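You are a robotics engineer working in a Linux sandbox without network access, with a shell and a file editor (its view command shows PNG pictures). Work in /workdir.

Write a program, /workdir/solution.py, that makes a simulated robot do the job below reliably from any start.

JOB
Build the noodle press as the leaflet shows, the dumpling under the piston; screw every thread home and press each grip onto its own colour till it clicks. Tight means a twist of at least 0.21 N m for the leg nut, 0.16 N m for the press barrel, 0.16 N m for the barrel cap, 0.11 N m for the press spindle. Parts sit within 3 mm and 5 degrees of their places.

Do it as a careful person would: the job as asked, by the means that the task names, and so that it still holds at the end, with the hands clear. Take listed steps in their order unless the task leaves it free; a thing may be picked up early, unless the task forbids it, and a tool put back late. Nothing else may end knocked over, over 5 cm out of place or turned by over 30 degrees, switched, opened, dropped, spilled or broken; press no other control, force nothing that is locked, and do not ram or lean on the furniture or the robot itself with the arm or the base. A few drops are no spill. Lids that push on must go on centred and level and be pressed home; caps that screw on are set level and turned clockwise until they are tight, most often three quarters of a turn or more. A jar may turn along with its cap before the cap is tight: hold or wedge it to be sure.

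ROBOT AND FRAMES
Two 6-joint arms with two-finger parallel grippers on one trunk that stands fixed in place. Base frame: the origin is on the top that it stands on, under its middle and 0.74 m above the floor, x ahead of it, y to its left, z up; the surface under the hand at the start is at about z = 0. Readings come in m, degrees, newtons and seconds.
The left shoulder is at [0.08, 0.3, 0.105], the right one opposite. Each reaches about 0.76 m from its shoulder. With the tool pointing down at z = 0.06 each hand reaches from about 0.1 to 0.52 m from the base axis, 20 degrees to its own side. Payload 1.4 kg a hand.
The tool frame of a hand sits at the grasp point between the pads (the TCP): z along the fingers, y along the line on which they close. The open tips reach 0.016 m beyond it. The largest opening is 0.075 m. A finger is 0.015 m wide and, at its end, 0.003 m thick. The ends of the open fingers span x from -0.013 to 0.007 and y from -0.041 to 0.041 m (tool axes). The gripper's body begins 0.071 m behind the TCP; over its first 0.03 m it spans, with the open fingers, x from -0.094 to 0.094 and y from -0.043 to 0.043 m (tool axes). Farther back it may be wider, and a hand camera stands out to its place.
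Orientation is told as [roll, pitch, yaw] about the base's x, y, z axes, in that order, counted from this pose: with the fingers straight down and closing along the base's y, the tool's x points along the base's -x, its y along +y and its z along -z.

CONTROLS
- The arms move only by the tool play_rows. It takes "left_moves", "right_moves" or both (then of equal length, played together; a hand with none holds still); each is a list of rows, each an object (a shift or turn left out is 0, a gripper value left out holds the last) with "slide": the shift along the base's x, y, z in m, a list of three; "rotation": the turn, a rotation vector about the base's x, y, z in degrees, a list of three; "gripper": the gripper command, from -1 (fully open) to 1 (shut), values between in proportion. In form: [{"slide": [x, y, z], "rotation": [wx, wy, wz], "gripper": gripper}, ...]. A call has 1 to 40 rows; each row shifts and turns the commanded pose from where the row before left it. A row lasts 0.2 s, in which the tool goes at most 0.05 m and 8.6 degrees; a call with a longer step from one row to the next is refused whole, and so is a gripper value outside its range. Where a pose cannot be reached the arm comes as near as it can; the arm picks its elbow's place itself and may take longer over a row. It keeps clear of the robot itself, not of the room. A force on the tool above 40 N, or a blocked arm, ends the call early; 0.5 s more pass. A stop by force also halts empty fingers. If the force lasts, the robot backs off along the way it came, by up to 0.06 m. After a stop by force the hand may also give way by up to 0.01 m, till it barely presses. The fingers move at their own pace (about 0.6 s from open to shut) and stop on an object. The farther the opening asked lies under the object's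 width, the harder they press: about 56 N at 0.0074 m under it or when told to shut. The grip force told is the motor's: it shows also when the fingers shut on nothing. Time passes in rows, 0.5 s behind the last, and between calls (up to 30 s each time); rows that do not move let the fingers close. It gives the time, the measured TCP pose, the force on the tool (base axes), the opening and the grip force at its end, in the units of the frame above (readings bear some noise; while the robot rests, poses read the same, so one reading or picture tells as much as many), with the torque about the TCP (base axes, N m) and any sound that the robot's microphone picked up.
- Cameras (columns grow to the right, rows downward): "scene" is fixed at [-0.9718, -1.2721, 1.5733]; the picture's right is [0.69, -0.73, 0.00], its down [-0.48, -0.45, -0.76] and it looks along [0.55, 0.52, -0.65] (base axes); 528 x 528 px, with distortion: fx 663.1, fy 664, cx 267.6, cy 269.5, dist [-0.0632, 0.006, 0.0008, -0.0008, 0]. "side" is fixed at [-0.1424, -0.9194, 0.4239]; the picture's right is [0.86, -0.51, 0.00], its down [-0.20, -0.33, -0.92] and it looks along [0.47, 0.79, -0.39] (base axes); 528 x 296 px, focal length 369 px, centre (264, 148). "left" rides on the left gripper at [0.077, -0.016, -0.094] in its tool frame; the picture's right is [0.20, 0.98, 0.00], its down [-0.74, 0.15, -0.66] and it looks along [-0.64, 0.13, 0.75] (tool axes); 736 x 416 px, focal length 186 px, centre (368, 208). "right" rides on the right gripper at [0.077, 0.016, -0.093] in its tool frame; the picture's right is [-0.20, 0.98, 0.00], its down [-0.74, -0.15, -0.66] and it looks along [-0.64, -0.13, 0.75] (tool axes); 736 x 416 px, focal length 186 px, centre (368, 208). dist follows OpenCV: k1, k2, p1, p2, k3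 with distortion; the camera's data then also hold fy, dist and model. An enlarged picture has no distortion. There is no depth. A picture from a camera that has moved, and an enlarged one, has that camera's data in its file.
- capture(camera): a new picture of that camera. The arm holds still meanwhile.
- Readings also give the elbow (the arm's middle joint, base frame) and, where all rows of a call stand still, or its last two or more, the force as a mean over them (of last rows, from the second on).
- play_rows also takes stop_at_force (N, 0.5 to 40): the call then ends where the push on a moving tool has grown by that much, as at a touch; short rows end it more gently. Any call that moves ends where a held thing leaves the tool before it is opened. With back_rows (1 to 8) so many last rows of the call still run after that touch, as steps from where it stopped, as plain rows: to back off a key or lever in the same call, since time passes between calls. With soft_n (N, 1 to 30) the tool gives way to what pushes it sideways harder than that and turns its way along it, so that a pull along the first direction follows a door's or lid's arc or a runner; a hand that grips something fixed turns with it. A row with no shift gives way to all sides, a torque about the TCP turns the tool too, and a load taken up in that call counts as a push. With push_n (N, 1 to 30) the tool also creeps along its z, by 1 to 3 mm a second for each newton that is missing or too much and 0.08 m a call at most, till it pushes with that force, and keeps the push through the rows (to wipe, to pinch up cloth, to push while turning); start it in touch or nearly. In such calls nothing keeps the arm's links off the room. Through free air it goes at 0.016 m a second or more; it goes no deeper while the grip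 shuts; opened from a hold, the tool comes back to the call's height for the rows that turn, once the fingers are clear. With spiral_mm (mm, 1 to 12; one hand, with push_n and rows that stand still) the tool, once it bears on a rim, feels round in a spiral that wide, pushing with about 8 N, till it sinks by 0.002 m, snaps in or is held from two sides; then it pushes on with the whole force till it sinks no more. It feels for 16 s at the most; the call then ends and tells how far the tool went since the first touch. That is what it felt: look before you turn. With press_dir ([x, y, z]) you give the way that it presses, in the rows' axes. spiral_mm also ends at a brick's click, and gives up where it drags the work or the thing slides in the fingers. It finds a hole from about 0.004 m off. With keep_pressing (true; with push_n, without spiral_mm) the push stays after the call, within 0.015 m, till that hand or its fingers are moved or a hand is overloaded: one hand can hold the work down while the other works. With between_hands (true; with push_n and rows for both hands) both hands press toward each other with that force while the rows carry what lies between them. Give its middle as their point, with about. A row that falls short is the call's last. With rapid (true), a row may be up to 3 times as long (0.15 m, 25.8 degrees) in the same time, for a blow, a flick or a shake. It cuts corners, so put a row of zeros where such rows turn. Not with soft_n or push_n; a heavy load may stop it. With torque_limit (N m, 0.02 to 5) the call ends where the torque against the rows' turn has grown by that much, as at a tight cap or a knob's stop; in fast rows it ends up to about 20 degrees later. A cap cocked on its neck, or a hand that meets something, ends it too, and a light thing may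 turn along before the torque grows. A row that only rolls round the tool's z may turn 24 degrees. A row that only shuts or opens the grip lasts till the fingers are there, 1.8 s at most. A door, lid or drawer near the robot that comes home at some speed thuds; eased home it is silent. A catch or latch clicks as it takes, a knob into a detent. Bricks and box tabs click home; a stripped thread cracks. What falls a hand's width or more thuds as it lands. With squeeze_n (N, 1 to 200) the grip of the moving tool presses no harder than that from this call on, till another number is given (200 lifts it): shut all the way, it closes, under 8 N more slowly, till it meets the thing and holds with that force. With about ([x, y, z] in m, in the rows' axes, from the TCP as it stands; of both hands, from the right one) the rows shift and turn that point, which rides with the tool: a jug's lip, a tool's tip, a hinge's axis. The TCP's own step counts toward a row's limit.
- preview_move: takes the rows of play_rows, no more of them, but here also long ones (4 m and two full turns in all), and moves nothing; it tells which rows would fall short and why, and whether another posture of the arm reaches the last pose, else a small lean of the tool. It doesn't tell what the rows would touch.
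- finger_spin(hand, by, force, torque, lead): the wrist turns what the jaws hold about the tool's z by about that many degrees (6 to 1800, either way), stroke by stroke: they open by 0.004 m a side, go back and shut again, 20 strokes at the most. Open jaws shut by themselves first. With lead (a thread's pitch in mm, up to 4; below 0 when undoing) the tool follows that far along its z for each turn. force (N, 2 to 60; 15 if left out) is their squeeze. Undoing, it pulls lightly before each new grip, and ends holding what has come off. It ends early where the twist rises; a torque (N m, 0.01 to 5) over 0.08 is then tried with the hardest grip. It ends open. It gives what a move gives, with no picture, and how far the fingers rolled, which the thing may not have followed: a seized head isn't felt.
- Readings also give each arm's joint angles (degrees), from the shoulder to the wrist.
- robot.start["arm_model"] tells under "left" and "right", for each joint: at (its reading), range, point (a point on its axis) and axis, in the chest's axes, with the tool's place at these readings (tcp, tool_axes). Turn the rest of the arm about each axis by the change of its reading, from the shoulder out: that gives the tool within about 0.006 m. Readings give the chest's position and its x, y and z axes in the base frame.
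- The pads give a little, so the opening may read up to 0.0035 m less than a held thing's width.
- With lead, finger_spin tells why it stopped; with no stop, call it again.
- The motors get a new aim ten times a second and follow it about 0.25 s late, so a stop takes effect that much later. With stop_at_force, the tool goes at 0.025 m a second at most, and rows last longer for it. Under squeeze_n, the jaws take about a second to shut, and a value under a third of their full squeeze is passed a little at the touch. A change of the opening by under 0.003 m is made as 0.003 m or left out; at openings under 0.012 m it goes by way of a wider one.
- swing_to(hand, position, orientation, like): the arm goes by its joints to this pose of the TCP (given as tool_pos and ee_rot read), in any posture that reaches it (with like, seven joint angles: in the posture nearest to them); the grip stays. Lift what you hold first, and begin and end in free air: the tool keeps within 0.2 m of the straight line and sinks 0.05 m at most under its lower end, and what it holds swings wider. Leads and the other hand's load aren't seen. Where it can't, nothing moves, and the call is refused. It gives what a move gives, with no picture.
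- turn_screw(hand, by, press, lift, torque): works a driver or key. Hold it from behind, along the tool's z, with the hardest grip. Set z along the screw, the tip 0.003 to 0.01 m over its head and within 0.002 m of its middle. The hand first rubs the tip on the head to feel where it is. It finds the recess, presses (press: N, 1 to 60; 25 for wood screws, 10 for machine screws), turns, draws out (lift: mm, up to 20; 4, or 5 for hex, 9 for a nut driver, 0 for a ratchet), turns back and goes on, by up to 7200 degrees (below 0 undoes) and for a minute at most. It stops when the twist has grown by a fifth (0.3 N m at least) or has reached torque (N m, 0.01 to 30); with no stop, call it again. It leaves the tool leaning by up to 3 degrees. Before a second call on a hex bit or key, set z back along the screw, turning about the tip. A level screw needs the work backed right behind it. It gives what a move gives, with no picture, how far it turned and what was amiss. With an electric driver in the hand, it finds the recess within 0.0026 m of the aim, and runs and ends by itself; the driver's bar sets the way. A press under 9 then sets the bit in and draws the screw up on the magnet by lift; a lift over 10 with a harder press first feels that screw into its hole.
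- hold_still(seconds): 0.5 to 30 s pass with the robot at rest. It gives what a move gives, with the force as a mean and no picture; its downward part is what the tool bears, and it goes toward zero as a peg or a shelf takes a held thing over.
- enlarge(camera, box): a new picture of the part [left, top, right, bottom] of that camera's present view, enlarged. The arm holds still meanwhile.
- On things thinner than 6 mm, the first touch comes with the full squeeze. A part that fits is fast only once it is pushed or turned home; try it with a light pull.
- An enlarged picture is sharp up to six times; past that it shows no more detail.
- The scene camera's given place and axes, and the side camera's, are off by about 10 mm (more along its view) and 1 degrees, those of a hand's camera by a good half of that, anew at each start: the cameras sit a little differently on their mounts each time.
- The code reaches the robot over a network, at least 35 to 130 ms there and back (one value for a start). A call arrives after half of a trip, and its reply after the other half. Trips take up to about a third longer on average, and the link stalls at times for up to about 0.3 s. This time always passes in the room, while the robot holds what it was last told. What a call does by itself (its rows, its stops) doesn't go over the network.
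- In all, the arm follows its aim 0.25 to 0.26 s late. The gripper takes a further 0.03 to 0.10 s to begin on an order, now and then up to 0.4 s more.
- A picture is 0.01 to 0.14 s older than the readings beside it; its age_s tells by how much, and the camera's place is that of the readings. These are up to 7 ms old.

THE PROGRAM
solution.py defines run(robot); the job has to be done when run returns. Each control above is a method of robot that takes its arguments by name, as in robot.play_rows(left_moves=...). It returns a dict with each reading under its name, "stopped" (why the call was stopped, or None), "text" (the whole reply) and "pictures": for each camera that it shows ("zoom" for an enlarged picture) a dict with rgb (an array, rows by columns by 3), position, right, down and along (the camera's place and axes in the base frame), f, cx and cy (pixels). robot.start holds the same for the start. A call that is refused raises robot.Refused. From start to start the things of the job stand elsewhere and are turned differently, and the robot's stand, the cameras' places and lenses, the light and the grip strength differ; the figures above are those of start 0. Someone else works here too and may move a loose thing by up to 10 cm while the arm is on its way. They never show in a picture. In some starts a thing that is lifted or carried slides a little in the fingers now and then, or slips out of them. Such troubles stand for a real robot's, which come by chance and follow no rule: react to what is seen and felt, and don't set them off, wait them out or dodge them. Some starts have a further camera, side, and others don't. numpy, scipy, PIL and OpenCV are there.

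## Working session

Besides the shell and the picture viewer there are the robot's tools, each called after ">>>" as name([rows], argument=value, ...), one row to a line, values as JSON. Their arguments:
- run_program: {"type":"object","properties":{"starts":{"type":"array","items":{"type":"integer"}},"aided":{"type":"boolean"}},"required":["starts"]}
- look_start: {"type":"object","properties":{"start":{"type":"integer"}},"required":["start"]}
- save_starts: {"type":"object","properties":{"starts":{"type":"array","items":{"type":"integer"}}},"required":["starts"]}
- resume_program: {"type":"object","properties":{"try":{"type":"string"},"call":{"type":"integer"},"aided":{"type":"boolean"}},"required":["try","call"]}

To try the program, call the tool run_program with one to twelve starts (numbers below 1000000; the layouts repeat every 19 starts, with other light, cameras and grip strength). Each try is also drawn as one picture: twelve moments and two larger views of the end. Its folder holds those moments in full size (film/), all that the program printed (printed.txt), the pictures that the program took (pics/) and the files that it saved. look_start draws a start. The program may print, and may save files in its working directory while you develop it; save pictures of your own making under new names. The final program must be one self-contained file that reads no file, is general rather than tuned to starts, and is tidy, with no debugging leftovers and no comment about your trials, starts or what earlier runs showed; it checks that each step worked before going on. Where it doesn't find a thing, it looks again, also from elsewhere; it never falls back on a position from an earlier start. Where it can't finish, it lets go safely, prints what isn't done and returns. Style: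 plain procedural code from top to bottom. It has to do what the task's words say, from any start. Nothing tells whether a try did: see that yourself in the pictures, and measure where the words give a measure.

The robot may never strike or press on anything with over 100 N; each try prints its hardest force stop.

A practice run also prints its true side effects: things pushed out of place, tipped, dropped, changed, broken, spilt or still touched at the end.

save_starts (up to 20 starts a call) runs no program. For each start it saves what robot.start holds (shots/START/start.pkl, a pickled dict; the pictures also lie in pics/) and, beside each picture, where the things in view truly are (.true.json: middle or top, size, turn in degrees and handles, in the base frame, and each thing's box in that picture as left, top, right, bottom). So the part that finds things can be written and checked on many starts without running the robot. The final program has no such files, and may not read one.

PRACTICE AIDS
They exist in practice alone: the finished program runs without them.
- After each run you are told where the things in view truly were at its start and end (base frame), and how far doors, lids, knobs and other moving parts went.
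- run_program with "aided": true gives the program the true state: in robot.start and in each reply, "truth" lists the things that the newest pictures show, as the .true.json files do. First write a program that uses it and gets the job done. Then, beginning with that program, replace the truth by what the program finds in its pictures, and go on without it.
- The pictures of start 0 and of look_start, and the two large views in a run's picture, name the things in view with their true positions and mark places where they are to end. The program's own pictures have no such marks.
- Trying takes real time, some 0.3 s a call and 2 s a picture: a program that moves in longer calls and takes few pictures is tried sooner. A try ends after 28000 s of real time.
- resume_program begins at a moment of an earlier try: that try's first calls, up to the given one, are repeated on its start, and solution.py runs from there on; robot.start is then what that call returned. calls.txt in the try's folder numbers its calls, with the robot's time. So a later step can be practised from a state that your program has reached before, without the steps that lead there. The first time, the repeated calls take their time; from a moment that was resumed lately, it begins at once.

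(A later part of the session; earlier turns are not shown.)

```bash
cd /workdir; cat src/p7_handling.py
```

```text
# ---------------------------------------------------------------- taking and setting down

OPENING = 14 * MM
SEEN = 0.45
BULK = hand_balls(0.02)[::2]
GRASPS = {  # pads' place (x, y) and heights on the part, width, directions, side tilt, dislike
    "dish": [((0, 50), (19,), 2, (0,), -33, 0)],
    "leg": [((0, 0), (52, 60), 14, (0,), 0, 0)],
    "plate": [((0, 0), (18.5, 21), 62, range(0, 120, 15), 0, 0), ((0, 52), (9, 11), 26, (90, 270), 0, 1)],
    "nut": [((0, 0), (10.5, 12), 27, (0,), 0, 0)],
    "die": [((0, 0), (15, 17), 54, (0,), 0, 0)],
    "barrel": [((0, 0), (36, 48, 62), 55, (0,), 0, 0)],
    "dumpling": [((0, 0), (31,), 42, (0,), 0, 0)],
    "piston": [((0, 0), (25, 27), 16, (0,), 0, 0)],
    "cap": [((0, 0), (22, 24), 31, (0,), 0, 0), ((0, 0), (10,), 62, (0,), 0, 0.3)],
    "spindle": [((0, 0), (56,), 16, (0, 180), 0, 0)],
}
GIRTHS = {  # the heights and widths at which a part that is tipped over can be held from any side
    "leg": ((52, 14), (62, 14), (34, 14), (12, 14), (86, 8)), "nut": ((9, 27), (6, 27)), "die": ((7.5, 54),),
    "barrel": ((48, 55), (64, 55), (32, 55)), "dumpling": ((18, 42),), "piston": ((5, 48), (22, 16)),
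    "cap": ((6.5, 62), (20, 31)), "spindle": ((28, 12), (14, 12), (42, 12)),
    "red grip": ((17, 20.6), (10, 20.6)), "green grip": ((17, 20.6), (10, 20.6))}
LENGTHS = {"nut": 14, "red grip": 28, "green grip": 28}


def grasps_of(entries):
    """The tool's poses in the part's frame, the widths between the pads, and how little each is liked."""
    tools, widths, dislikes = [], [], []
    tilts = np.arange(-30, 70, 7.5)
    for place, heights, width, yaws, side_tilt, dislike in entries:
        for rank, height in enumerate(heights):
            for yaw in yaws:
                tools.append(pose(np.array([*place, height]) * MM) @ spin(2, yaw * DEG) @ spin(0, side_tilt * DEG)
                             @ spin(1, -tilts * DEG) @ DOWNWARD @ pose(-PAD))
                widths.append(np.full(len(tilts), width * MM))
                dislikes.append(dislike + 0.3 * rank + np.abs(tilts) / 60)
    return np.concatenate(tools), np.concatenate(widths), np.concatenate(dislikes)


def grasps_all_round(name):
    """The same for a part that is tipped over."""
    tools, widths, dislikes = [], [], []
    tilts = np.arange(-180, 180, 7.5)
    for shy in (0, 2.5, 5):
        hand = raised(shy * MM) @ DOWNWARD @ pose(-PAD)
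        for rank, (height, width) in enumerate(GIRTHS[kind_of(name)]):
            for yaw in (90, 270) if name == "spindle" else (0,):
                tools.append(raised(height * MM) @ spin(2, yaw * DEG) @ spin(1, -tilts * DEG) @ hand)
                widths.append(np.full(len(tilts), width * MM))
                dislikes.append(0.2 * rank + shy / 8 + np.abs(tilts - 60) / 120)
        if kind_of(name) in LENGTHS:
            tools.append(raised(LENGTHS[kind_of(name)] / 2 * MM) @ spin(0, np.array([90, -90]) * DEG) @ hand)
            widths.append(np.full(2, LENGTHS[kind_of(name)] * MM))
            dislikes.append(np.full(2, 0.6 + shy / 8))
    return np.concatenate(tools), np.concatenate(widths), np.concatenate(dislikes)


def likenesses(name):
    """The turns that leave a part as it was."""
    turns = spin(2, np.arange(0, 360, 360 / (SHAPES[kind_of(name)]["repeats"] or 24)) * DEG)
    return np.concatenate([turns, turns @ raised(36 * MM) @ DOWNWARD]) if name == "dumpling" else turns


def strain(side, tools):
    """How awkward tool poses are for an arm; infinite where it can't take them."""
    joints = joints_for(side, tools)
    room, reach = joint_room(joints), length(tools[..., :2, 3] - ROOT[side][:2])
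    cost = np.exp(-np.maximum(room, 0) / (8 * DEG)) + 0.25 * joints[..., 5] ** 2 + 0.8 * joints[..., 4] ** 2
    lowest = (tools[..., 2, :3] @ BULK[:, :3].T + tools[..., 2, 3:] - BULK[:, 3]).min(axis=-1)
    return np.where((room > 1.5 * DEG) & (lowest > -3 * MM), cost + (np.maximum(reach - 0.35, 0) / 0.12) ** 2, np.inf)


def drawn_back(tools, distance):
    return tools @ raised(-distance)


def back_off_distance(name, grasp):
    """How far the open hand has to go back along its fingers to be clear of the part."""
    return np.clip(0.028 - apply(inverse(grasp), parts[name]["corners"])[:, 2].min(), 0.035, 0.07)


def path_cost(side, tools):
    """The strain of the worst of the poses along the first axis."""
    return strain(side, tools).max(axis=0)


def open_gap(width):
    return min(width + OPENING, WIDEST)


def release_gap(name, width):
    """The barrel leaves the fingers little room to open."""
    return min(width + (4.5 if name in ("dumpling", "piston") else 11) * MM, WIDEST)


def lift_of(name):
    return 0.04 if belief["parent"][name] else 0.025


def pick_poses(name, tools):
    return np.array([tools, drawn_back(tools, 0.025), drawn_back(tools, 0.05), raised(lift_of(name)) @ tools])


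def place_poses(tools, frames, rise, sweep):
    """The tool where it sets a part down, as it then draws back or turns the part, and where it came from."""
    after = [frames @ spin(2, -share * sweep) @ inverse(frames) @ tools if sweep else drawn_back(tools, 0.04 * share)
             for share in (0.5, 1)]
    return np.array([tools, *after, raised(rise) @ tools])


def crowding(side, paths, gap, skip=()):
    """What each path (the poses along the first axis) costs for lack of room; infinite where the arm would touch."""
    room = clearance(side, joints_for(side, paths), gap, skip=skip)
    return np.where(room.min(axis=0) > 0.7 * MM, np.exp(-room.min(axis=0) / (1.5 * MM)) + np.exp(-room[-1] / (8 * MM)), np.inf)


def plan_move(name, goals, rise, sweep=0.0, sides=SIDES):
    """The cheapest arm and grasp, as a tool pose in the part's frame, that takes the part to one of the goals."""
    upright = lean(where(name) @ likenesses(name)).min() < 25 * DEG and lean(goals).min() < 25 * DEG
    all_round = kind_of(name) in GIRTHS and not (upright and kind_of(name) in GRASPS)
    grasps, widths, dislikes = grasps_all_round(name) if all_round else grasps_of(GRASPS[kind_of(name)])
    dislikes += rig["unrest"] * chance.random(len(dislikes))
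    turned_grasps = likenesses(name)[None] @ grasps[:, None]
    picks = pick_poses(name, where(name) @ turned_grasps)
    places = place_poses(goals[None] @ grasps[:, None], goals[None], rise, sweep)
    best = {"cost": np.inf}
    for side in sides:
        pick_costs, place_costs = 0.5 * path_cost(side, picks), path_cost(side, places)
        pick_costs += rig["unrest"] * (chance.random(pick_costs.shape[1]) + chance.random())
        bounds = pick_costs.min(axis=1) + place_costs.min(axis=1) + dislikes
        for number in np.argsort(bounds):
            if not bounds[number] < best["cost"] - 0.3:
                break
            gap, ways = open_gap(widths[number]), np.argsort(place_costs[number])[:12]
            pick_costs[number] += crowding(side, picks[:3, number], gap)
            if pick_costs[number].min() == np.inf:
                continue
            cramped = crowding(side, places[:, number, ways], release_gap(name, widths[number]), [name])
            place_cost = (place_costs[number, ways] + cramped).min()
            costs = pick_costs[number] + place_cost + dislikes[number]
            for way in np.argsort(costs):
                if costs[way] < best["cost"] and permitted(side, picks[2::-1, number, way], gap + 4 * MM):
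                    best = {"side": side, "grasp": turned_grasps[number, way], "width": widths[number],
                            "cost": costs[way], "placing": place_cost + dislikes[number]}
    return best if best["cost"] < np.inf else None


def settle(side, tool, near=0.5 * MM):
    """Brings the tool to a true pose close by, making up for the joints' friction."""
    for _ in range(3):
        miss = twist_of(inverse(where(side)) @ tool)
        if length(miss[:3]) < near and length(miss[3:]) < near / 0.08:
            return
        play(side, joints_for(side, tool), 0.5)


def inspect(side, *names, around=None):
    """Fits the named parts, and others that show, in a close-up; tells how well the named ones matched."""
    picture = close_up(side, np.vstack([corners_of(name) for name in names]) if around is None else around, 1.5)
    matches = track_all(picture, dict.fromkeys(names)) if picture else {}
    return [matches.get(name) or 0.0 for name in names]


def look_from_elsewhere(side, name):
    """Takes the camera to a fresh view of the part, and tells how well it matches there."""
    park(OTHER[side])
    points = apply(where(name), np.vstack(parts[name]["edges"])[::3, :3])
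    steep = (68, 90) if belief["parent"][name] == "barrel" and name != "cap" else (25, 85)
    further = max(rig["floor"] - middle_of(name)[2], 0)
    choices = np.vstack([viewpoints(side, middle_of(name), (0.11 + further, 0.22 + further), steep) for _ in range(2)])
    if not len(choices):
        return 0.0
    choices = choices[np.argsort(length(choices - arms[side]["joints"]))[:50]]
    eyes = (true_chain(side, choices)[:, 6] @ belief["value"][side + " camera"])[:, :3, 3]
    shown = np.array([np.mean(~hidden_by_parts(eye, points)) for eye in eyes])
    for index in np.argsort(-shown / (1 + 0.15 * length(choices - arms[side]["joints"])))[:3]:
        if travel(side, choices[index]):
            return inspect(side, belief["parent"][name] or name, name, around=corners_of(name))[1]
    return 0.0


def confirm(side, name):
    """Makes sure that a part which the hand has let go of shows where it is believed to be."""
    if inspect(side, belief["parent"][name] or name, name, around=corners_of(name))[1] > SEEN:
        return
    withdraw(side)
    for slack in (1, 3):
        doubt(name, slack * spread(1, 1, 1.5, 2))
        if look_from_elsewhere(side, name) > SEEN:
            return
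    lose(name)
    raise Trouble("it is not where it was put")


def wrong_way_round(side, name):
    """Whether a close-up shows that the part lies the other way round; the belief then follows."""
    picture = close_up(side, corners_of(name), 1.9) if name != "dumpling" else None
    if picture is None:
        return False
    scores = []
    for _ in range(2):
        result = fit_loosely(name, picture, spread(2.5, 2.5, 2, 2)) or {"match": 0, "extent": 0}
        edges = result["extent"] * max(result["match"] - 0.35, 0)
        scores.append(pin_colours(picture, where(name)) if name == "spindle" else edges)
        turn_round(name)
    if scores[1] < (scores[0] + 0.35 if name == "spindle" else 1.07 * scores[0] + 1):
        return False
    turn_round(name)
    loosen(name, spread(2.5, 2.5, 2, 2))
    track(name, picture)
    return True


def grip_part(side, name, plan):
    """Shuts the hand on the part; the dumpling is squashed only so far that it keeps no dent."""
    soft = name == "dumpling"
    set_gap(side, plan["width"] - 5.5 * MM if soft else 0, squeeze_n=200)
    if arms[side]["grip"] < 1 if soft else abs(arms[side]["gap"] - plan["width"] + 1.5 * MM) > 4 * MM:
        doubt(name, spread(3, 1, 1, 3))
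        raise Trouble("the fingers did not close on it")
    doubt(name, np.array([0.5 * MM, 2 * MM, 0.5 * MM, 1.5 * DEG, 1 * DEG, 2 * DEG]), plan["grasp"] @ pose(PAD))
    rig["taken from"][name] = belief["parent"][name], belief["value"][name]
    attach(name, side)
    arms[side]["held width"] = plan["width"]


def note_squared(side, name, grasp):
    """Takes in that the pads have centred the part between them, and have squared it up if its sides are flat."""
    flat = (0.25 if kind_of(name) == "leg" else 1.5) * DEG
    if name not in ("dish", "dumpling"):
        constrain(name, side, inverse(grasp), np.array([0.1, 0.3 * MM, 0.1, flat, 1, flat]), grasp @ pose(PAD))


def check_held(side, name, match):
    """Makes sure that the part shows in the hand, if need be where it has slid or swung to."""
    for _ in range(2):
        if match > SEEN - 0.1:
            return
        loosen(name, np.array([8 * MM, 1 * MM, 8 * MM, 2 * DEG, 25 * DEG, 2 * DEG]))
        match = inspect(side, name)[0]
    if match < SEEN and arms[side]["grip"] < 1:
        lose(name)
    if match < SEEN:
        raise Trouble("it does not show in the hand")


def approach(name, plan):
    """Brings the open hand before the part and makes sure that the part is still there."""
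    side, grasp = plan["side"], plan["grasp"]
    back = back_off_distance(name, grasp)
    park(OTHER[side])
    set_gap(side, open_gap(plan["width"]), squeeze_n=200)
    while back > 0.02 and strain(side, drawn_back(where(name) @ grasp, back)) == np.inf:
        back -= 0.005
    if not travel(side, joints_for(side, drawn_back(where(name) @ grasp, back))):
        raise Trouble("the way to it is blocked")
    look_round(side, LOOSE_PARTS)
    if name in parts and inspect(side, name)[0] < 0.4:
        lose(name)
    if name not in parts or length(miss_of(side, drawn_back(where(name) @ grasp, back))[:3]) > 0.02:
        raise Trouble("it is no longer where it was")
    if (name in rig["last seen"] or "grip" in name) and wrong_way_round(side, name):
        raise Trouble("it lies the other way round")
    if not permitted(side, pick_poses(name, where(name) @ grasp)[2::-1], open_gap(plan["width"])):
        raise Trouble("the hand would come too near the robot's body")
    settle(side, drawn_back(where(name) @ grasp, back), 1.5 * MM)


def take(name, plan):
    """Picks the part up as planned."""
    side, grasp, lift = plan["side"], plan["grasp"], lift_of(name)
    approach(name, plan)
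    if slide_to(side, drawn_back(where(name) @ grasp, 0.008), 0.4):
        raise Trouble("the hand met something")
    inspect(side, name)
    slide_to(side, where(name) @ grasp, 0.3)
    settle(side, where(name) @ grasp, 0.8 * MM)
    grip_part(side, name, plan)
    inspect(side, name)
    lifted = raised(lift) @ where(side)
    slide_to(side, lifted if permitted(side, lifted[None], arms[side]["gap"]) else drawn_back(where(side), 0.045), 0.3)
    doubt(name, spread(0.3, 0.3, 0.7, 0.7))
    note_squared(side, name, grasp)
    check_held(side, name, inspect(side, name)[0])


def reachable_goals(side, name, goals, rise, sweep=0.0):
    """The numbers of the goals to which the held part can be taken, the handiest first."""
    places = place_poses(tool_for(name, goals), goals, rise, sweep)
    costs = path_cost(side, places) + rig["unrest"] * chance.random(len(goals))
    ways = np.argsort(costs)[:24]
    room = clearance(side, joints_for(side, places[:, ways]), arms[side]["gap"] + 0.006).min(axis=0)
    costs = np.where(room > -1.5 * MM, costs[ways] + np.exp(-room.clip(-0.01) / (1.5 * MM)), np.inf)
    return ways[np.argsort(costs)[:np.isfinite(costs).sum()]]


def hover(side, name, goals, rise, sweep=0.0):
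    """Carries the held part to that height over the best of the goals and tells which."""
    for way in reachable_goals(side, name, goals, rise, sweep)[:3]:
        if travel(side, joints_for(side, raised(rise) @ tool_for(name, goals[way]))):
            doubt(name, spread(0.2, 0.2, 0.5, 0.5))
            return way
    raise Trouble("its place can't be reached with this grasp")


def tool_for(name, frame):
    """The tool's pose that puts the held part at this one."""
    return frame @ inverse(belief["value"][name])


def miss_of(name, frame):
    """What the part lacks of being at this pose, along and about the pose's axes."""
    return twist_of(inverse(frame) @ where(name))


def let_go(side, name, holder):
    """Opens the hand; the part stays with the holder, or on the table."""
    attach(name, holder)
    set_gap(side, release_gap(name, arms[side]["held width"]), squeeze_n=200)


def draw_back(side, back=0.04):
    """Takes the hand back along its fingers, and on till it has room."""
    while back > 0.005 and strain(side, drawn_back(where(side), back)) == np.inf:
        back -= 0.005
    slide_to(side, drawn_back(where(side), back), 0.5)
    get_clear(side)


def lower(side, name, frame):
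    """Lowers the held part till it is at that pose or sits on something."""
    for _ in range(12):
        above = (where(name) - frame)[2, 3]
        step = min(above + 1.2 * MM, 4.5 * MM)
        slide_to(side, raised(-step) @ where(side), 0.1)
        if above < 3.3 * MM or above - (where(name) - frame)[2, 3] < 0.3 * step:
            return


def withdraw(side):
    """Takes a hand away from whatever it is near."""
    if held_by(side):
        for _ in range(4):
            if room_at(side, arms[side]["joints"][None])[0] < 4 * MM:
                slide_to(side, raised(0.015) @ where(side), 0.3)
        get_clear(side)
    elif room_at(side, arms[side]["joints"][None])[0] < 0.7 * TRAVEL_ROOM or arms[side]["grip"] > 2:
        set_gap(side, min(arms[side]["gap"] + 0.012, WIDEST), squeeze_n=200)
        draw_back(side)


def free_places(name, sides):
    """Bare places on the table for the part, those that are handiest for these arms first."""
    cells = np.stack(np.meshgrid(np.arange(0.06, 0.44, 0.02), np.arange(-0.6, 0.6, 0.02), 0), axis=-1).reshape(-1, 3)
    room = np.min([distance_to(model, apply(inverse(where(other)), cells + 0.005 * UP))
                   for other, model in parts.items() if other != name], axis=0)
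    room = np.minimum(room, length(cells - where("base")[:3, 3]) - 0.125) - parts[name]["radius"]
    on_mat = (length(cells[:, None] - rig["mat"]) < parts[name]["radius"] + 0.012).sum(axis=1) > 2
    reaches = np.array([length((cells - ROOT[side])[:, :2]) for side in sides])
    costs = np.square(np.maximum(reaches - 0.26, 0.2 - reaches).clip(0) / 0.12).sum(axis=0) + 2 * np.exp(-room / 0.025)
    costs += chance.uniform(0, 0.3, len(cells))
    usable = np.flatnonzero((room > 0.015) & ~on_mat)
    return cells[usable[np.argsort(costs[usable])]]


def come_to_rest(name, frame):
    """The pose in which a part comes to lie that is let go on the table at this one."""
    frame = min(frame @ likenesses(name), key=lambda one: round(lean(one), 3))
    tip = min(np.array(TIPS[kind_of(name)]) * DEG, key=lambda one: abs(one - lean(frame)))
    hinge = np.cross(UP, frame[:3, 2])
    rocked = turn(hinge / (length(hinge) + 1e-9) * (tip - lean(frame))) @ frame[:3, :3]
    return pose(apply(frame, parts[name]["middle"]) * [1, 1, 0]) @ on_table(name, pose(axes=rocked))


def set_down(side, name, frames):
    """Sets the held part down on the table at the best of these poses."""
    frame = frames[hover(side, name, frames, 0.02)]
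    inspect(side, name)
    slide_to(side, tool_for(name, raised(5 * MM) @ frame), 0.3)
    lower(side, name, frame)
    let_go(side, name, None)
    draw_back(side)
    believe(name, come_to_rest(name, where(name)), FIXED)
    loosen(name, spread(2.5, 0.3, 0.3, 3))
    confirm(side, name)
```

```bash
cd /workdir; cat src/p8_fitting.py src/p9_screwing.py
```

```text
# ---------------------------------------------------------------- putting parts in

ENTRIES = {
    # heights over the seat in mm at which the part meets its mouth and at which the hand has taken it far enough,
    # the radius of the fit (below 0 if the part has the hole), and the tilt in degrees with which it is worked in
    "dish": (3.5, 0, 40, 0),
    "leg": (22, 0, 9.9, 15),
    "plate": (25.6, 0, -4.75, 0),
    "nut": (15.6, 7, -4, 12),
    "die": (7, 0, 27, 6),
    "barrel": (7, 5.6, -31, 6),
    "dumpling": (75, 54, 21, 0),
    "piston": (39, 2, 24, 7),
    "cap": (10, 8, -28, 6),
    "spindle": (21, 18, 6, 0),
    "red grip": (17.7, 4, -3.8, 12),
    "green grip": (17.7, 4, -3.8, 12),
}


def move_part(side, name, frames, pace=0.5):
    """Takes the held part through these poses."""
    return play(side, joints_for(side, tool_for(name, frames)), pace)


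def tipped(name, mouth, azimuth, shift, height, share=1.0):
    """The part over its mouth, tipped toward the azimuth, its lowest point that far past the wall and that high."""
    radius, tilt = ENTRIES[kind_of(name)][2:]
    toe = pose([abs(radius) * MM, 0, 0])
    return (mouth @ spin(2, azimuth) @ pose([np.sign(radius) * shift, 0, height]) @ toe @ spin(1, share * tilt * DEG)
            @ inverse(toe) @ spin(2, -azimuth))


def tip_in(side, name, mouth, azimuth):
    """Dips one edge of the part past the rim, slides it against the wall and stands the part up."""
    radius, tilt = ENTRIES[kind_of(name)][2:]
    aside, dip = min(3.5, 0.5 * abs(radius)) * MM, min(2.2, abs(radius) * tilt * DEG) * MM
    for height in (7 * MM, 2.5 * MM, -dip):
        move_part(side, name, tipped(name, mouth, azimuth, -aside, height))
    move_part(side, name, tipped(name, mouth, azimuth, 5 * MM, -dip), 0.08)
    upright = [tipped(name, mouth, azimuth, 4.5 * MM, -dip - (1 - share) * 2 * MM, share) for share in (0.5, 0)]
    move_part(side, name, np.array([*upright, mouth @ raised(-5 * MM)]), 0.3)


def tipping_ways(side, name, mouth):
    """The azimuths toward which the part can be tipped, the easiest first; a grip must not push the spindle loose."""
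    azimuths = np.arange(45, 405, 90 if kind_of(name) == "leg" else 30) * DEG
    if "grip" in name:
        pushes = -(mouth @ spin(2, azimuths))[:, :3, 0]
        azimuths = azimuths[np.cross((mouth - where("spindle"))[:3, 3], pushes)[:, 2] < 0.012]
    tools = tool_for(name, np.array([[tipped(name, mouth, one, shift, -2 * MM) for one in azimuths] for shift in (-4 * MM, 6 * MM)]))
    costs = path_cost(side, tools)
    room = clearance(side, joints_for(side, tools[0]), arms[side]["gap"])
    return [azimuths[index] for index in np.argsort(costs) if costs[index] < np.inf and room[index] > -0.5 * MM]


def work_down(side, name, frame):
    """Lowers a part that has entered, and rocks a leg or the plate where it jams on the way."""
    lower(side, name, frame)
    for _ in range(3 * (kind_of(name) in ("leg", "plate"))):
        if not 2 * MM < miss_of(name, frame)[2] < (ENTRIES[kind_of(name)][0] - 4) * MM:
            return
        angles = np.linspace(0, 4 * np.pi, 25)[1:]
        sway = np.c_[np.cos(angles), np.sin(angles), -angles / 8, np.sin(angles), np.cos(angles), np.sin(angles / 2)]
        move_part(side, name, where(name) @ nudge(sway * spread(2, 2, 1.5, 1)), 0.25)
        lower(side, name, frame)


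def slack_of(name):
    """How far off its seat's axis a part may seem to be when it has gone in."""
    return {"dish": 3.5, "dumpling": 4, "piston": 2}.get(name, 1.4) * MM


def aim_at(side, name, mouth, attempt, felt):
    """Where to try the mouth this time; pictures err most along the line of sight, which the rim's felt height shows."""
    sight = mouth[:3, 3] - where(side + " camera")[:3, 3]
    sight /= length(sight)
    unsure = min(attempt, 4) / 4
    deeper = felt * sight[2] / max(sight[2] ** 2, 0.25) * chance.uniform(1 - unsure, 1) + chance.normal() * unsure * 0.8 * MM
    aside = chance.normal(size=6) * unsure * spread(0.5, 0, 0, min(1.5, 0.04 / parts[name]["girth"]))
    return pose(deeper * sight) @ mouth @ nudge(aside)


def push_in(side, name, mouth):
    """Centres the part over the mouth and lowers it straight; a level hand, as on a grip, gives way the most."""
    move_part(side, name, mouth @ raised(5 * MM))
    settle(side, tool_for(name, mouth @ raised(2 * MM)), 0.7 * MM)
    move_part(side, name, mouth @ raised((-8 if "grip" in name else -4.5) * MM), 0.05)


def enter(side, name, holder, seat):
    """Works the held part into the mouth over its seat, as far as the hand can take it; tells whether it went in."""
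    height, enough, _, tilt = ENTRIES[kind_of(name)]
    shallow = height - enough < 3.2
    by_turns = shallow or "grip" in name
    felt = 0.0
    for attempt in range(8):
        mouth = aim_at(side, name, where(holder) @ seat @ raised(height * MM), attempt, felt)
        ways = tipping_ways(side, name, mouth) if tilt and not (by_turns and attempt % 2 == 0) else []
        if ways:
            tip_in(side, name, mouth, ways[attempt // (1 + by_turns) % min(len(ways), 4)])
        else:
            push_in(side, name, mouth)
        doubt("base", spread(0.4, 0, 0, 0.2))
        for needed in (2.5 * MM, 0.8 * MM):
            if miss_of(name, mouth)[2] < -needed and not shallow:
                work_down(side, name, where(holder) @ seat @ raised(enough * MM))
                if miss_of(name, mouth)[2] < -6.5 * MM and length(miss_of(name, mouth)[:2]) < 5 * MM:
                    return True
            look_at_fit(side, name, holder, seat)
            mouth = where(holder) @ seat @ raised(height * MM)
            miss = miss_of(name, mouth)
            centred = length(miss[:2]) < slack_of(name) * (1 + attempt / 6)
            if centred and miss[2] < (0 if shallow else -min(6, 0.6 * (height - enough))) * MM:
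                return True
            if not centred or miss[2] > -0.8 * MM:
                break
        felt = np.clip(miss[2] + 0.4 * MM, -2 * MM, 2 * MM)
        slide_to(side, raised(8 * MM - miss[2]) @ where(side), 0.2)
        look_at_fit(side, name, holder, seat)
    slide_to(side, raised(0.025) @ where(side), 0.2)
    return False


def look_at_fit(side, name, holder, seat):
    around = np.vstack([corners_of(name), apply(where(holder) @ seat, parts[name]["corners"])])
    matches = inspect(side, holder, name, around=around)
    if rig["base astray"] and matches[0] < SEEN:
        lose("base")
        raise Trouble("the base is no longer where it was")
    check_held(side, name, matches[1])


# ---------------------------------------------------------------- screwing

THREADS = {  # the pitch in mm, and the grasps for turning
    "nut": (1.25, [((0, 0), (12,), 27, (0,), 0, 0)]),
    "barrel": (2, [((0, 0), (36,), 55, (0,), 0, 0)]),
    "cap": (2, [((0, 0), (3,), 62, (0,), 0, 0)]),
    "spindle": (4, [((x, 0), (55.5,), 16.5, (0, 180), tilt, abs(tilt) / 45 + abs(x) / 40)
                    for x in (0, -17, 17) for tilt in (-42, -32, -22, -12, 0, 12, 22, 32, 42)]),
}
TIGHT = 0.5  # N m: more than any of the threads needs, by more than the joints' friction adds to the reading
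STROKE_STEP = 5 * DEG
NIP = 3 * DEG


def pitch_of(name):
    """How far the part sinks as it is turned by one radian."""
    return THREADS[kind_of(name)][0] * MM / (2 * np.pi)


def sweeps_of(free):
    """How far clockwise a stroke can go from each step of a full turn, given at which steps the hand is free."""
    sweeps, count = np.zeros(free.shape), free.shape[-1]
    for index in range(2 * count - 1, -1, -1):
        sweeps[..., index % count] = free[..., index % count] * (sweeps[..., (index + 1) % count] + STROKE_STEP)
    return sweeps - STROKE_STEP


def joints_round(side, name, grasps):
    return joints_for(side, where(name) @ spin(2, -np.arange(0, 2 * np.pi, STROKE_STEP)) @ grasps[..., None, :, :])


def free_sweeps(side, name, grasp, gap):
    joints = joints_round(side, name, grasp)
    return sweeps_of((joint_room(joints) > 4 * DEG) & (clearance(side, joints, gap, skip=[name]) > 0))


def plan_stroke(side, name):
    """The grasp, in the part's frame, from which the hand can turn the part farthest."""
    grasps, widths, dislikes = grasps_of(THREADS[kind_of(name)][1])
    starts = slice(1 if parts[name]["repeats"] else None)
    if name == "spindle":
        balls = moved_balls(grasps, np.vstack([hand_balls(widths[0] + more) for more in (5 * MM, OPENING)]))
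        rooms = distance_to(parts[name], balls[..., :3].reshape(-1, 3)).reshape(len(grasps), -1) - balls[..., 3]
        dislikes = dislikes + 9 * (rooms.min(axis=1) < 0.4 * MM)
    bounds = sweeps_of(joint_room(joints_round(side, name, grasps)) > 4 * DEG)[:, starts].max(axis=1) - 0.3 * dislikes
    best = {"worth": -np.inf}
    for number in np.argsort(-bounds)[:12]:
        if bounds[number] > best["worth"]:
            sweeps = free_sweeps(side, name, grasps[number], open_gap(widths[number]))[starts]
            plan = {"grasp": spin(2, -sweeps.argmax() * STROKE_STEP) @ grasps[number], "width": widths[number],
                    "sweep": sweeps.max(), "worth": sweeps.max() - 0.3 * dislikes[number]}
            best = max(best, plan, key=lambda one: one["worth"])
    return best


def wind(side, name, angle, pace, lead=0.0, **options):
    """Turns the part on clockwise, the motors being ahead by the lead; tells how far it went and what stopped it."""
    frame, tool, joints = where(name), where(side), arms[side]["joints"]
    angles = lead + np.linspace(0, angle, 3 + int(abs(angle) / STROKE_STEP))[1:]
    tools = frame @ raised(-angles * pitch_of(name)) @ spin(2, -angles) @ inverse(frame) @ tool
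    stopped = play(side, joints_for(side, tools), pace, **options)
    rough = (joints - arms[side]["joints"])[[0, 5]].sum()
    done = rough - heading(spin(2, rough) @ where(side) @ inverse(tool))
    if belief["parent"][name] != side:
        belief["value"][name] = belief["value"][name] @ raised(-done * pitch_of(name)) @ spin(2, -done)
        doubt(name, spread(0.05, 0.3, 0.1, 4))
    return done, stopped


def swing_back(side, name, plan):
    """Opens the hand and takes it to the stroke's start: round the part if that way is free."""
    here, gap, start = inverse(where(name)) @ where(side), open_gap(plan["width"]), where(name) @ plan["grasp"]
    angle = heading(plan["grasp"] @ inverse(here)) % (2 * np.pi)
    angle -= 2 * np.pi * (angle > 300 * DEG)
    shares = np.linspace(0, 1, 3 + int(abs(angle) / STROKE_STEP))[1:]
    joints = joints_for(side, where(name) @ spin(2, shares * angle) @ between(here, spin(2, -angle) @ plan["grasp"], shares))
    smooth = np.abs(np.diff(joints, axis=0)).max() < 25 * DEG
    if smooth and length(apply(here, PAD) - apply(plan["grasp"], PAD)) < 0.03 and clearance(side, joints, gap)[len(joints) // 8:].min() > -0.5 * MM:
        stopped = play(side, joints, 2.4, gap=gap, squeeze_n=200)
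    else:
        set_gap(side, max(gap, arms[side]["gap"]), squeeze_n=200)
        get_clear(side)
        set_gap(side, gap)
        stopped = not come_to(side, start)
    if stopped:
        raise Trouble("the hand could not get round it")
    miss = miss_of(side, start)
    if abs(miss[2]) > 1.5 * MM or length(miss[:2]) > 3 * MM:
        settle(side, start, 1.5 * MM)


def twist_on(side, name):
    """The torque with which the hand turns the part clockwise about its own axis."""
    return (arms[side]["torque"] + np.cross((where(side) - where(name))[:3, 3], arms[side]["force"]))[2]


def tighten(side, name, sweep, twist=TIGHT):
    """Turns the seated part on in small steps, with the hardest grip; tells whether the twist was reached."""
    set_gap(side, 0, squeeze_n=200)
    lead = 0.0
    for _ in range(min(round(sweep / NIP), 20)):
        done, stopped = wind(side, name, NIP, 0.3, lead)
        lead += NIP - done
        if stopped or twist_on(side, name) > twist:
            return not stopped
    return False


def note_coaxial(name, holder, seat):
    """Takes in that the part is on its seat's axis, at whatever height and turn."""
    here = inverse(where(holder) @ seat) @ where(name)
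    constrain(name, holder, seat @ raised(here[2, 3]) @ spin(2, heading(here)), spread(0.3, 100, 0.5, 100))


def height_in_thread(side, name, holder, seat):
    """Looks at the part and tells how far it is above its seat."""
    confirm(side, name)
    miss = miss_of(name, where(holder) @ seat)
    if length(miss[:2]) > 2.5 * MM or lean(inverse(where(holder) @ seat) @ where(name)) > 4 * DEG:
        raise Trouble("it does not sit in its thread")
    note_coaxial(name, holder, seat)
    return miss[2]


def screw_home(side, name, holder, seat):
    """Turns a part that sits in its thread, stroke by stroke, till it is seated and tight."""
    travel_left = ENTRIES[kind_of(name)][1] * MM / pitch_of(name) + 4 * np.pi
    stopped = None
    for stroke in range(60):
        if stroke % 2 == 0 or stopped or name == "spindle":
            height = height_in_thread(side, name, holder, seat)
        plan = plan_stroke(side, name)
        if plan["worth"] < 5 * DEG or travel_left < 0:
            break
        swing_back(side, name, plan)
        if stopped and height < 2.5 * MM:
            if tighten(side, name, plan["sweep"]):
                return
            stopped, travel_left = None, travel_left - np.pi
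            continue
        squeeze = np.clip(0.54 / plan["width"], 9, 20)
        done, stopped = wind(side, name, plan["sweep"], 2.4, gap=0, squeeze_n=squeeze, torque_limit=0.13)
        travel_left -= max(done, np.pi / 2)
        if stopped:
            set_gap(side, open_gap(plan["width"]), squeeze_n=200)
    raise Trouble("it did not come tight")
```

```bash
cd /workdir; cat src/pa_job.py; cat dev/build.py dev/full.py dev/traced.py
```

```text
# ---------------------------------------------------------------- the job

STEPS = (  # the leaflet's order: each part, what it goes on, and its seat's height there in mm
    ("dish", "base", 14), ("leg 1", "base", 14), ("leg 2", "base", 14), ("leg 3", "base", 14), ("plate", "base", 84.4),
    ("nut 1", "leg 1", 80.4), ("nut 2", "leg 2", 80.4), ("nut 3", "leg 3", 80.4), ("die", "plate", 10),
    ("barrel", "plate", 10), ("dumpling", "barrel", 3), ("piston", "barrel", 39), ("cap", "barrel", 68),
    ("spindle", "cap", 6), ("red grip", "spindle", 61.3), ("green grip", "spindle", 61.3))
PINCH_GAP = 0.06
PINCHED = 0.0364
HANDY = 1.7
ATTEMPTS = 12


def seats_of(name, height):
    """The poses in its holder's frame at which the part is in place."""
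    if "grip" in name:
        return pose([PIN_X[name.split()[0]] * MM, 0, height * MM]) @ likenesses(name)
    if "leg" not in name:
        return raised(height * MM) @ likenesses("nut" if name in ("spindle", "dumpling") else name)
    sockets = spin(2, LEG_ANGLES) @ pose([0.08, 0, height * MM])
    taken = [belief["value"][other][:2, 3] for other in rig["done"] if "leg" in other]
    return np.concatenate([socket @ likenesses(name) for socket in sockets
                           if all(length(socket[:2, 3] - place) > 0.03 for place in taken)])


def seat_under(name, holder, seats):
    """The seat on which the part sits, or in whose thread; None if it is elsewhere."""
    offsets = inverse(where(holder) @ seats) @ where(name)
    best = np.argmin(length(offsets[:, :3, 3]) + 0.01 * np.abs(heading(offsets)))
    centred = length(offsets[best, :2, 3]) < (4 if name in ("dish", "dumpling") else 2.5) * MM
    highest = ENTRIES[kind_of(name)][0] + 0.5 if kind_of(name) in THREADS else 10 if "grip" in name else 2.5
    entered = offsets[best, 2, 3] < highest * MM
    return seats[best] if centred and entered and lean(offsets[best]) < 5 * DEG else None


def goals_of(name, holder, seats):
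    """Where the hand has to take the part, from how far above it comes, and how far it then has to turn it."""
    mouth, release = ENTRIES[kind_of(name)][:2]
    sweep = {"nut": 30, "barrel": 60, "cap": 60, "spindle": 90}.get(kind_of(name), 0) * DEG
    return where(holder) @ seats @ raised(release * MM), (mouth - release + 12) * MM, sweep


def plan_from(name, frame, goals):
    """The plan to take the part to the goals, if it lay at this pose."""
    value, parent = belief["value"][name], belief["parent"][name]
    belief["value"][name], belief["parent"][name] = frame, None
    plan = plan_move(name, *goals)
    belief["value"][name], belief["parent"][name] = value, parent
    return plan


def nearest_arm(point):
    return "left" if point[1] > 0 else "right"


def handy_rests(name, goals, limit):
    """Poses on the table, each with those that look the same, from which the part can be taken handily to the goals."""
    places = free_places(name, [nearest_arm(middle_of(name)), nearest_arm(where("base")[:3, 3])])
    fallen = lean(where(name) @ likenesses(name)).min() > 25 * DEG
    tips = [tip for tip in TIPS[kind_of(name)] if tip == 0 or fallen and tip * DEG < max(100 * DEG, lean(where(name)) + 0.3)]
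    tips = tips or TIPS[kind_of(name)]
    for number, place in enumerate(places[:80:2]):
        rests = [frame for tip, frame in resting_poses(name, True) if tip == tips[number % len(tips)]]
        rest = rests[chance.integers(len(rests))]
        onward = plan_from(name, pose(place) @ rest, goals)
        if onward and onward["placing"] < min(limit, HANDY + 0.1 * number) and onward["cost"] < 2 * HANDY + 0.1 * number:
            leans = (0, -9, 9) if lean(rest) > 45 * DEG and name != "spindle" else (0,)
            frames = [pose(place) @ on_table(name, pose(axes=rest[:3, :3]) @ spin(0, one * DEG)) for one in leans]
            yield np.concatenate([frame @ likenesses(name) for frame in frames])


def plan_shift(name, goals, limit, depth=2):
    """A plan, with its poses, to set the part down where it can be taken on to the goals, if need be by more shifts."""
    plans, beyond_reach = [], []
    for _, frames in zip(range(10), handy_rests(name, goals, limit)):
        plan = plan_move(name, frames, 0.02)
        if plan and plan["cost"] < 2 * HANDY:
            return plan, frames
        plans += [(plan, frames)] if plan else []
        beyond_reach.append(frames)
    if depth and beyond_reach and not plans:
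        return plan_shift(name, (np.concatenate(beyond_reach[:3]), 0.02), np.inf, depth - 1)
    return min(plans, key=lambda one: one[0]["cost"], default=(None, None))


def bring(name, holder, seats):
    """Gets the part into a hand and over one of its seats; tells the arm and that seat."""
    plan = plan_move(name, *goals_of(name, holder, seats))
    for shifts in range(4):
        if plan and plan["cost"] + plan["placing"] < (3 + shifts) * HANDY and plan["placing"] < (1 + shifts / 2) * HANDY:
            break
        shift, frames = plan_shift(name, goals_of(name, holder, seats), plan["placing"] - 0.7 if plan else np.inf)
        if not shift:
            break
        take(name, shift)
        set_down(shift["side"], name, frames)
        plan = plan_move(name, *goals_of(name, holder, seats))
    if plan is None:
        raise Trouble("no grasp was found")
    take(name, plan)
    for _ in range(3):
        in_hand = belief["value"][name]
        seat = seats[hover(plan["side"], name, *goals_of(name, holder, seats))]
        look_at_fit(plan["side"], name, holder, seat)
        if length(twist_of(inverse(in_hand) @ belief["value"][name])[3:]) < 8 * DEG:
            break
    return plan["side"], seat


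def plan_pinch(name):
    """The arm and the grasp with which a level hand has one finger over a grip and the other under the bar."""
    ways = spin(2, np.arange(0, 360, 7.5) * DEG)[:, None] @ spin(0, np.array([90, -90]) * DEG)
    grasps = (raised(10 * MM) @ ways @ pose(-PAD / 2)).reshape(-1, 4, 4)
    paths = pick_poses(name, where(name) @ grasps)[:3]
    costs = np.array([path_cost(side, paths) + crowding(side, paths, PINCH_GAP) for side in SIDES])
    costs += rig["unrest"] * chance.random(costs.shape)
    for arm, way in zip(*np.unravel_index(np.argsort(costs, axis=None)[:20], costs.shape)):
        if costs[arm, way] < np.inf and permitted(SIDES[arm], paths[::-1, way], PINCH_GAP):
            return SIDES[arm], grasps[way]
    raise Trouble("the hand can't get at it")


def press_home(name):
    """Squeezes a grip down its pin till it clicks, and with that hold makes sure that the spindle is still tight."""
    side, grasp = plan_pinch(name)
    park(OTHER[side])
    set_gap(side, PINCH_GAP, squeeze_n=200)
    if not travel(side, joints_for(side, drawn_back(where(name) @ grasp, 0.05))):
        raise Trouble("the way to it is blocked")
    for back in (0.03, 0.0):
        if min(inspect(side, "spindle", name)) < SEEN - 0.1:
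            confirm(side, name)
            raise Trouble("it does not show well")
        slide_to(side, drawn_back(where(name) @ grasp, back), 0.3)
        settle(side, drawn_back(where(name) @ grasp, back), 1 * MM + back / 30)
    set_gap(side, 0)
    if abs(arms[side]["gap"] - PINCHED) < 3 * MM:
        tighten(side, "spindle", 4 * NIP, 0.25)
    set_gap(side, PINCH_GAP)
    doubt(name, spread(0.1, 3, 0.5, 0))
    draw_back(side)
    confirm(side, name)
    if not rig["clicked"]:
        raise Trouble("it did not click")


def put_in(name, holder, seats):
    """Takes the part as far into its place as the hand can, and lets go; tells the arm."""
    rig["clicked"] = False
    side, seat = bring(name, holder, seats)
    if "grip" in name and wrong_way_round(side, holder):
        raise Trouble("the pins stand the other way round")
    if not enter(side, name, holder, seat):
        raise Trouble("it did not go in")
    if name == "spindle":
        wind(side, name, 80 * DEG, 0.5)
    if name == "dumpling":
        settle(side, tool_for(name, where(holder) @ seat @ raised(ENTRIES[name][1] * MM)))
    let_go(side, name, holder)
    doubt("base", spread(0.4, 0, 0, 0.2))
    doubt(name, spread(3, 1.5, 2, 2))
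    note_coaxial(name, holder, seat)
    if name == "dumpling":
        believe(name, seat, spread(2, 0.5, 0.5, 1), holder)
    if kind_of(name) not in THREADS:
        draw_back(side)
    confirm(side, name)
    return side


def find(name, holder, seats):
    """Looks for a part that is not where it was: where it may have dropped back or in, then all over the table."""
    last = rig["last seen"].get(name, where("base"))[:3, 3]
    seat = seats[np.argmin(length((where(holder) @ seats)[:, :3, 3] - last))]
    guesses = [(holder, seat @ raised(ENTRIES[kind_of(name)][1] * MM * (kind_of(name) in THREADS)))]
    rig["floor"] = 0.1
    for parent, frame in guesses + [rig["taken from"][name]] if name in rig["taken from"] else ():
        if name not in parts and length(((where(parent) @ frame)[:3, 3] - last)[:2]) < 0.04:
            add_part(name, frame, spread(2, 1, 1.5, 3), parent)
            if look_from_elsewhere(nearest_arm(last), name) < SEEN + 0.15:
                del parts[name]
    if name in parts:
        return
    reach, views = 0.1 + 0.12 * rig["unrest"], round(2 + 5 * rig["unrest"])
    if not explore([name], last * [1, 1, 0], reach, views, fallen=True) and not comb(name, last * [1, 1, 0], 3):
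        raise Trouble("it was not found")
    side = nearest_arm(middle_of(name))
    match = look_from_elsewhere(side, name)
    if (inspect(side, name)[0] if wrong_way_round(side, name) else match) < SEEN + 0.1:
        del parts[name]
        raise Trouble("what was taken for it is something else")


def put_aside(side, name):
    """Sets the held part down on a bare place: in a way that it can rest if the hand allows that, else as it is held."""
    places = pose(free_places(name, [side])[:24:4])[:, None, None]
    rests = np.array([frame for _, frame in resting_poses(name, True)])
    as_held = spin(2, np.arange(0, 360, 15) * DEG) @ on_table(name, pose(axes=where(name)[:3, :3]))
    frames = (places @ rests[:, None] @ likenesses(name)).reshape(-1, 4, 4)
    if not len(reachable_goals(side, name, frames, 0.02)):
        frames = (places @ as_held).reshape(-1, 4, 4)
    set_down(side, name, frames)


def recover():
    """Frees both hands after a step that went wrong."""
    for side in SIDES:
        withdraw(side)
        for name in held_by(side):
            put_aside(side, name)


def install(name, holder, height):
    """Does one step of the leaflet, trying again after any trouble; tells whether it is done."""
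    for attempt in range(ATTEMPTS):
        rig["unrest"] = 0.4 * attempt
        try:
            if attempt:
                recover()
            if "base" not in parts:
                rig["floor"] = 0.1
                find_base()
            seats, side = seats_of(name, height), nearest_arm(middle_of("base"))
            if name not in parts:
                find(name, holder, seats)
            elif attempt and belief["parent"][name] == holder:
                doubt("base", spread(1.5, 0, 0, 0.7))
                doubt(name, spread(1, 1, 1, 2))
                look_from_elsewhere(side, name)
            rig["floor"] = 0.0
            if seat_under(name, holder, seats) is None:
                side = put_in(name, holder, seats)
            seat = seat_under(name, holder, seats)
            if seat is None:
                raise Trouble("it does not sit in its place")
            if kind_of(name) in THREADS:
                screw_home(side, name, holder, seat)
                withdraw(side)
            if "grip" in name:
                press_home(name)
            rig["done"].append(name)
            return True
        except Trouble as trouble:
            print(f"{name}: {trouble}")
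    return False


def leave():
    """Sets down what is still held and takes both hands away from the press."""
    for _ in range(3):
        try:
            recover()
            if all([park(side) for side in SIDES]):
                return
        except Trouble as trouble:
            print(f"leaving: {trouble}")


def run(robot):
    wake(robot)
    try:
        take_stock()
        for step in STEPS:
            if not install(*step) and "grip" not in step[0]:
                break
    except Trouble as trouble:
        print(trouble)
    leave()
    missing = [name for name, _, _ in STEPS if name not in rig["done"]]
    print("Not done: " + ", ".join(missing) if missing else "The press is built.")
import glob, sys
src=''.join(open(f).read() for f in sorted(glob.glob('/workdir/src/p*.py')))
open('/workdir/dev/eng.py','w').write(src)
if 'final' in sys.argv: open('/workdir/solution.py','w').write(src)
print(src.count('\n'),'lines')
import sys; sys.path.insert(0,'/workdir/dev')
from traced import *
import contextlib
def run(robot):
    eng.ATTEMPTS=5
    with open('trace.txt','w',buffering=1) as f, contextlib.redirect_stdout(f):
        guard(whole)(robot)
    L=open('trace.txt').read().split('\n')
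    keep=[l[:130] for l in L if l and not l.startswith((' ','==','[')) or 'FAILED' in l or 'SLID' in l]
    print('\n'.join(keep[-25:]))
from harness import *
import builtins
def near_truth(name):
    if name not in parts: return []
    return [(t[0][:2],t[1],t[2],t[3][0]) for t in truth_of(kind_of(name).split()[0] if 'grip' in name else kind_of(name)) if length(t[0]-middle_of(name))<.035][:1]
def wrap(fn,before=None,after=None):
    f=getattr(eng,fn)
    def g(*a,**k):
        x=before(*a,**k) if before else None
        r=f(*a,**k)
        if after: after(r,x,*a,**k)
        return r
    setattr(eng,fn,g)
def now(): return '[%d t%.0f]'%(H['n'],H['last']['t'])
def F(side): r=H['last']; return 'F%s T%.2f g%.1f'%(np.round(r[side+'_wrist_force']).astype(int),r[side+'_ft_torque'][2],r[side+'_finger_gap']/MM)
def rel(name,holder,seat): return mmdeg(miss_of(name,where(holder)@seat)).round(1)[:5] if name in parts else None
wrap('take',lambda name,plan: print(now(),'take',name,plan['side'],'cost %.2f placing %.2f tilt %.0f'%(plan['cost'],plan['placing'],lean(plan['grasp']@DOWNWARD)/DEG),where(name)[:3,3].round(3)))
wrap('set_down',lambda side,name,frames: print(now(),'set down',name))
wrap('look_at_fit',lambda side,name,holder,seat: rel(name,holder,seat),lambda r,x,side,name,holder,seat: print('  ',now(),'fit',x,rel(name,holder,seat),F(side),near_truth(name)))
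wrap('enter',None,lambda r,x,side,name,holder,seat: print('  ',now(),'entered' if r else 'NOT ENTERED',rel(name,holder,seat),F(side)))
wrap('wind',None,lambda r,x,side,name,angle,pace,*a,**o: print('  ',now(),'wind %.0f/%.0f tilt %.0f z%.1f'%(r[0]/DEG,angle/DEG,lean(where(side)@DOWNWARD)/DEG,where(name)[2,3]/MM),F(side),near_truth(name)))
wrap('height_in_thread',None,lambda r,x,side,name,holder,seat: print('  ',now(),'height %.1f'%(r/MM)))
wrap('find',lambda name,*a: print(now(),'find',name),lambda r,x,name,*a: print(now(),'found',name,where(name)[:3,3].round(3),'lean %.0f'%(lean(where(name))/DEG),near_truth(name)))
def _done(r,x,name,holder,height):
    print(now(),'DONE' if r else 'FAILED',name,near_truth(name)); checkpoint(name)
wrap('install',None,_done)
def do(*names):
    for step in STEPS:
        if step[0] in names: assert eng.install(*step)
wrap('lower',None,lambda r,x,side,name,frame: print('  ',now(),'lowered',mmdeg(miss_of(name,frame)).round(1)[:5],F(side),near_truth(name)))
def _stock(r,x):
    compare(H['truth']) if H['truth'] else None; checkpoint('stock')
wrap('take_stock',None,_stock)
_fl=eng.fit_loosely
def _loose(name,picture,dev,*a):
    r=_fl(name,picture,dev,*a)
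    if r and abs(dev[0]-.0025)<1e-6: print('  ',now(),'way round',name,'%.2f'%r['match'])
    return r
eng.fit_loosely=_loose
_tk=eng.track
def _track(name,picture):
    v=belief['value'][name]; r=_tk(name,picture)
    if belief['parent'][name] in SIDES:
        d=twist_of(inverse(v)@belief['value'][name])
        if length(d[3:5])>5*DEG or length(d[:3])>4*MM: print('  ',now(),'SLID',name,'%.2f'%r,mmdeg(d).round(1))
    return r
eng.track=_track
def whole(robot):
    H['last']=robot.start; H['truth']=robot.start.get('truth',[]); H['show']=1
    eng.run(robot)

wrap('look_from_elsewhere',None,lambda r,x,side,name: print('  ',now(),'looked from elsewhere',name,'%.2f'%r,near_truth(name)))

_lr=eng.likely_rests
def _likely(name,picture,spots):
    g=_lr(name,picture,spots)
    st=state(); st['belief']=belief|{'cover':belief['cover'].astype(np.float32)}; st['comb']=(name,spots,H['truth'])
    pickle.dump((st,{'rgb':cv2.imencode('.jpg',picture['rgb'],[cv2.IMWRITE_JPEG_QUALITY,97])[1],'f':picture['f'],'cx':picture['centre'][0]+.5,'cy':picture['centre'][1]+.5},picture['side']),open('c%04d.pkl'%H['n'],'wb'))
    if g[0][0]>.45: print('  ',now(),'comb',['%.2f'%a for a,b in g],g[0][1][:3,3].round(3))
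    return g
eng.likely_rests=_likely
def all_truth(name): return [(t[0][:2],t[2],t[3][0]) for t in truth_of(kind_of(name).split()[0] if 'grip' in name else kind_of(name))]
wrap('comb',lambda name,*a: print('  ',now(),'combing; truth',all_truth(name)))
def stress(names,seed=0,sigma=.05):
    rng=np.random.default_rng(seed); left=set(names); _hover=eng.hover
    def hover(side,name,goals,rise,sweep=0.):
        if name in left and rise!=.02:
            left.discard(name); way=reachable_goals(side,name,goals,rise,sweep)[0]
            for _ in range(20):
                if travel(side,joints_for(side,pose([*rng.normal(size=2)*sigma,rise+rng.uniform(.0,.03)])@tool_for(name,goals[way]))): break
            print(now(),'DROP',name,'at',where(name)[:3,3].round(3),'base',where('base')[:2,3].round(3))
            lose(name); set_gap(side,arms[side]['gap']+.01); raise Trouble('dropped')
        return _hover(side,name,goals,rise,sweep)
    eng.hover=hover

def yaws(): return [t['yaw'] for w in ('press spindle','barrel cap','press barrel','press base') for t in H['truth'] if t['name']==w]
wrap('tighten',lambda side,name,*a: print('  ',now(),'tighten',name,yaws()),lambda r,x,side,name,*a: print('  ',now(),'tightened',r,'twist %.2f'%twist_on(side,name),F(side),yaws()))
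wrap('plan_pinch',None,lambda r,x,name: print('  ',now(),'pinch',name,r[0],yaws(),near_truth(name)))
wrap('wind',None,lambda r,x,side,name,angle,*a,**o: print('  ',now(),'nip %.1f twist %.2f'%(r[0]/DEG,twist_on(side,name)),F(side),yaws()) if name=='spindle' and abs(angle)<4*DEG else 0)
```

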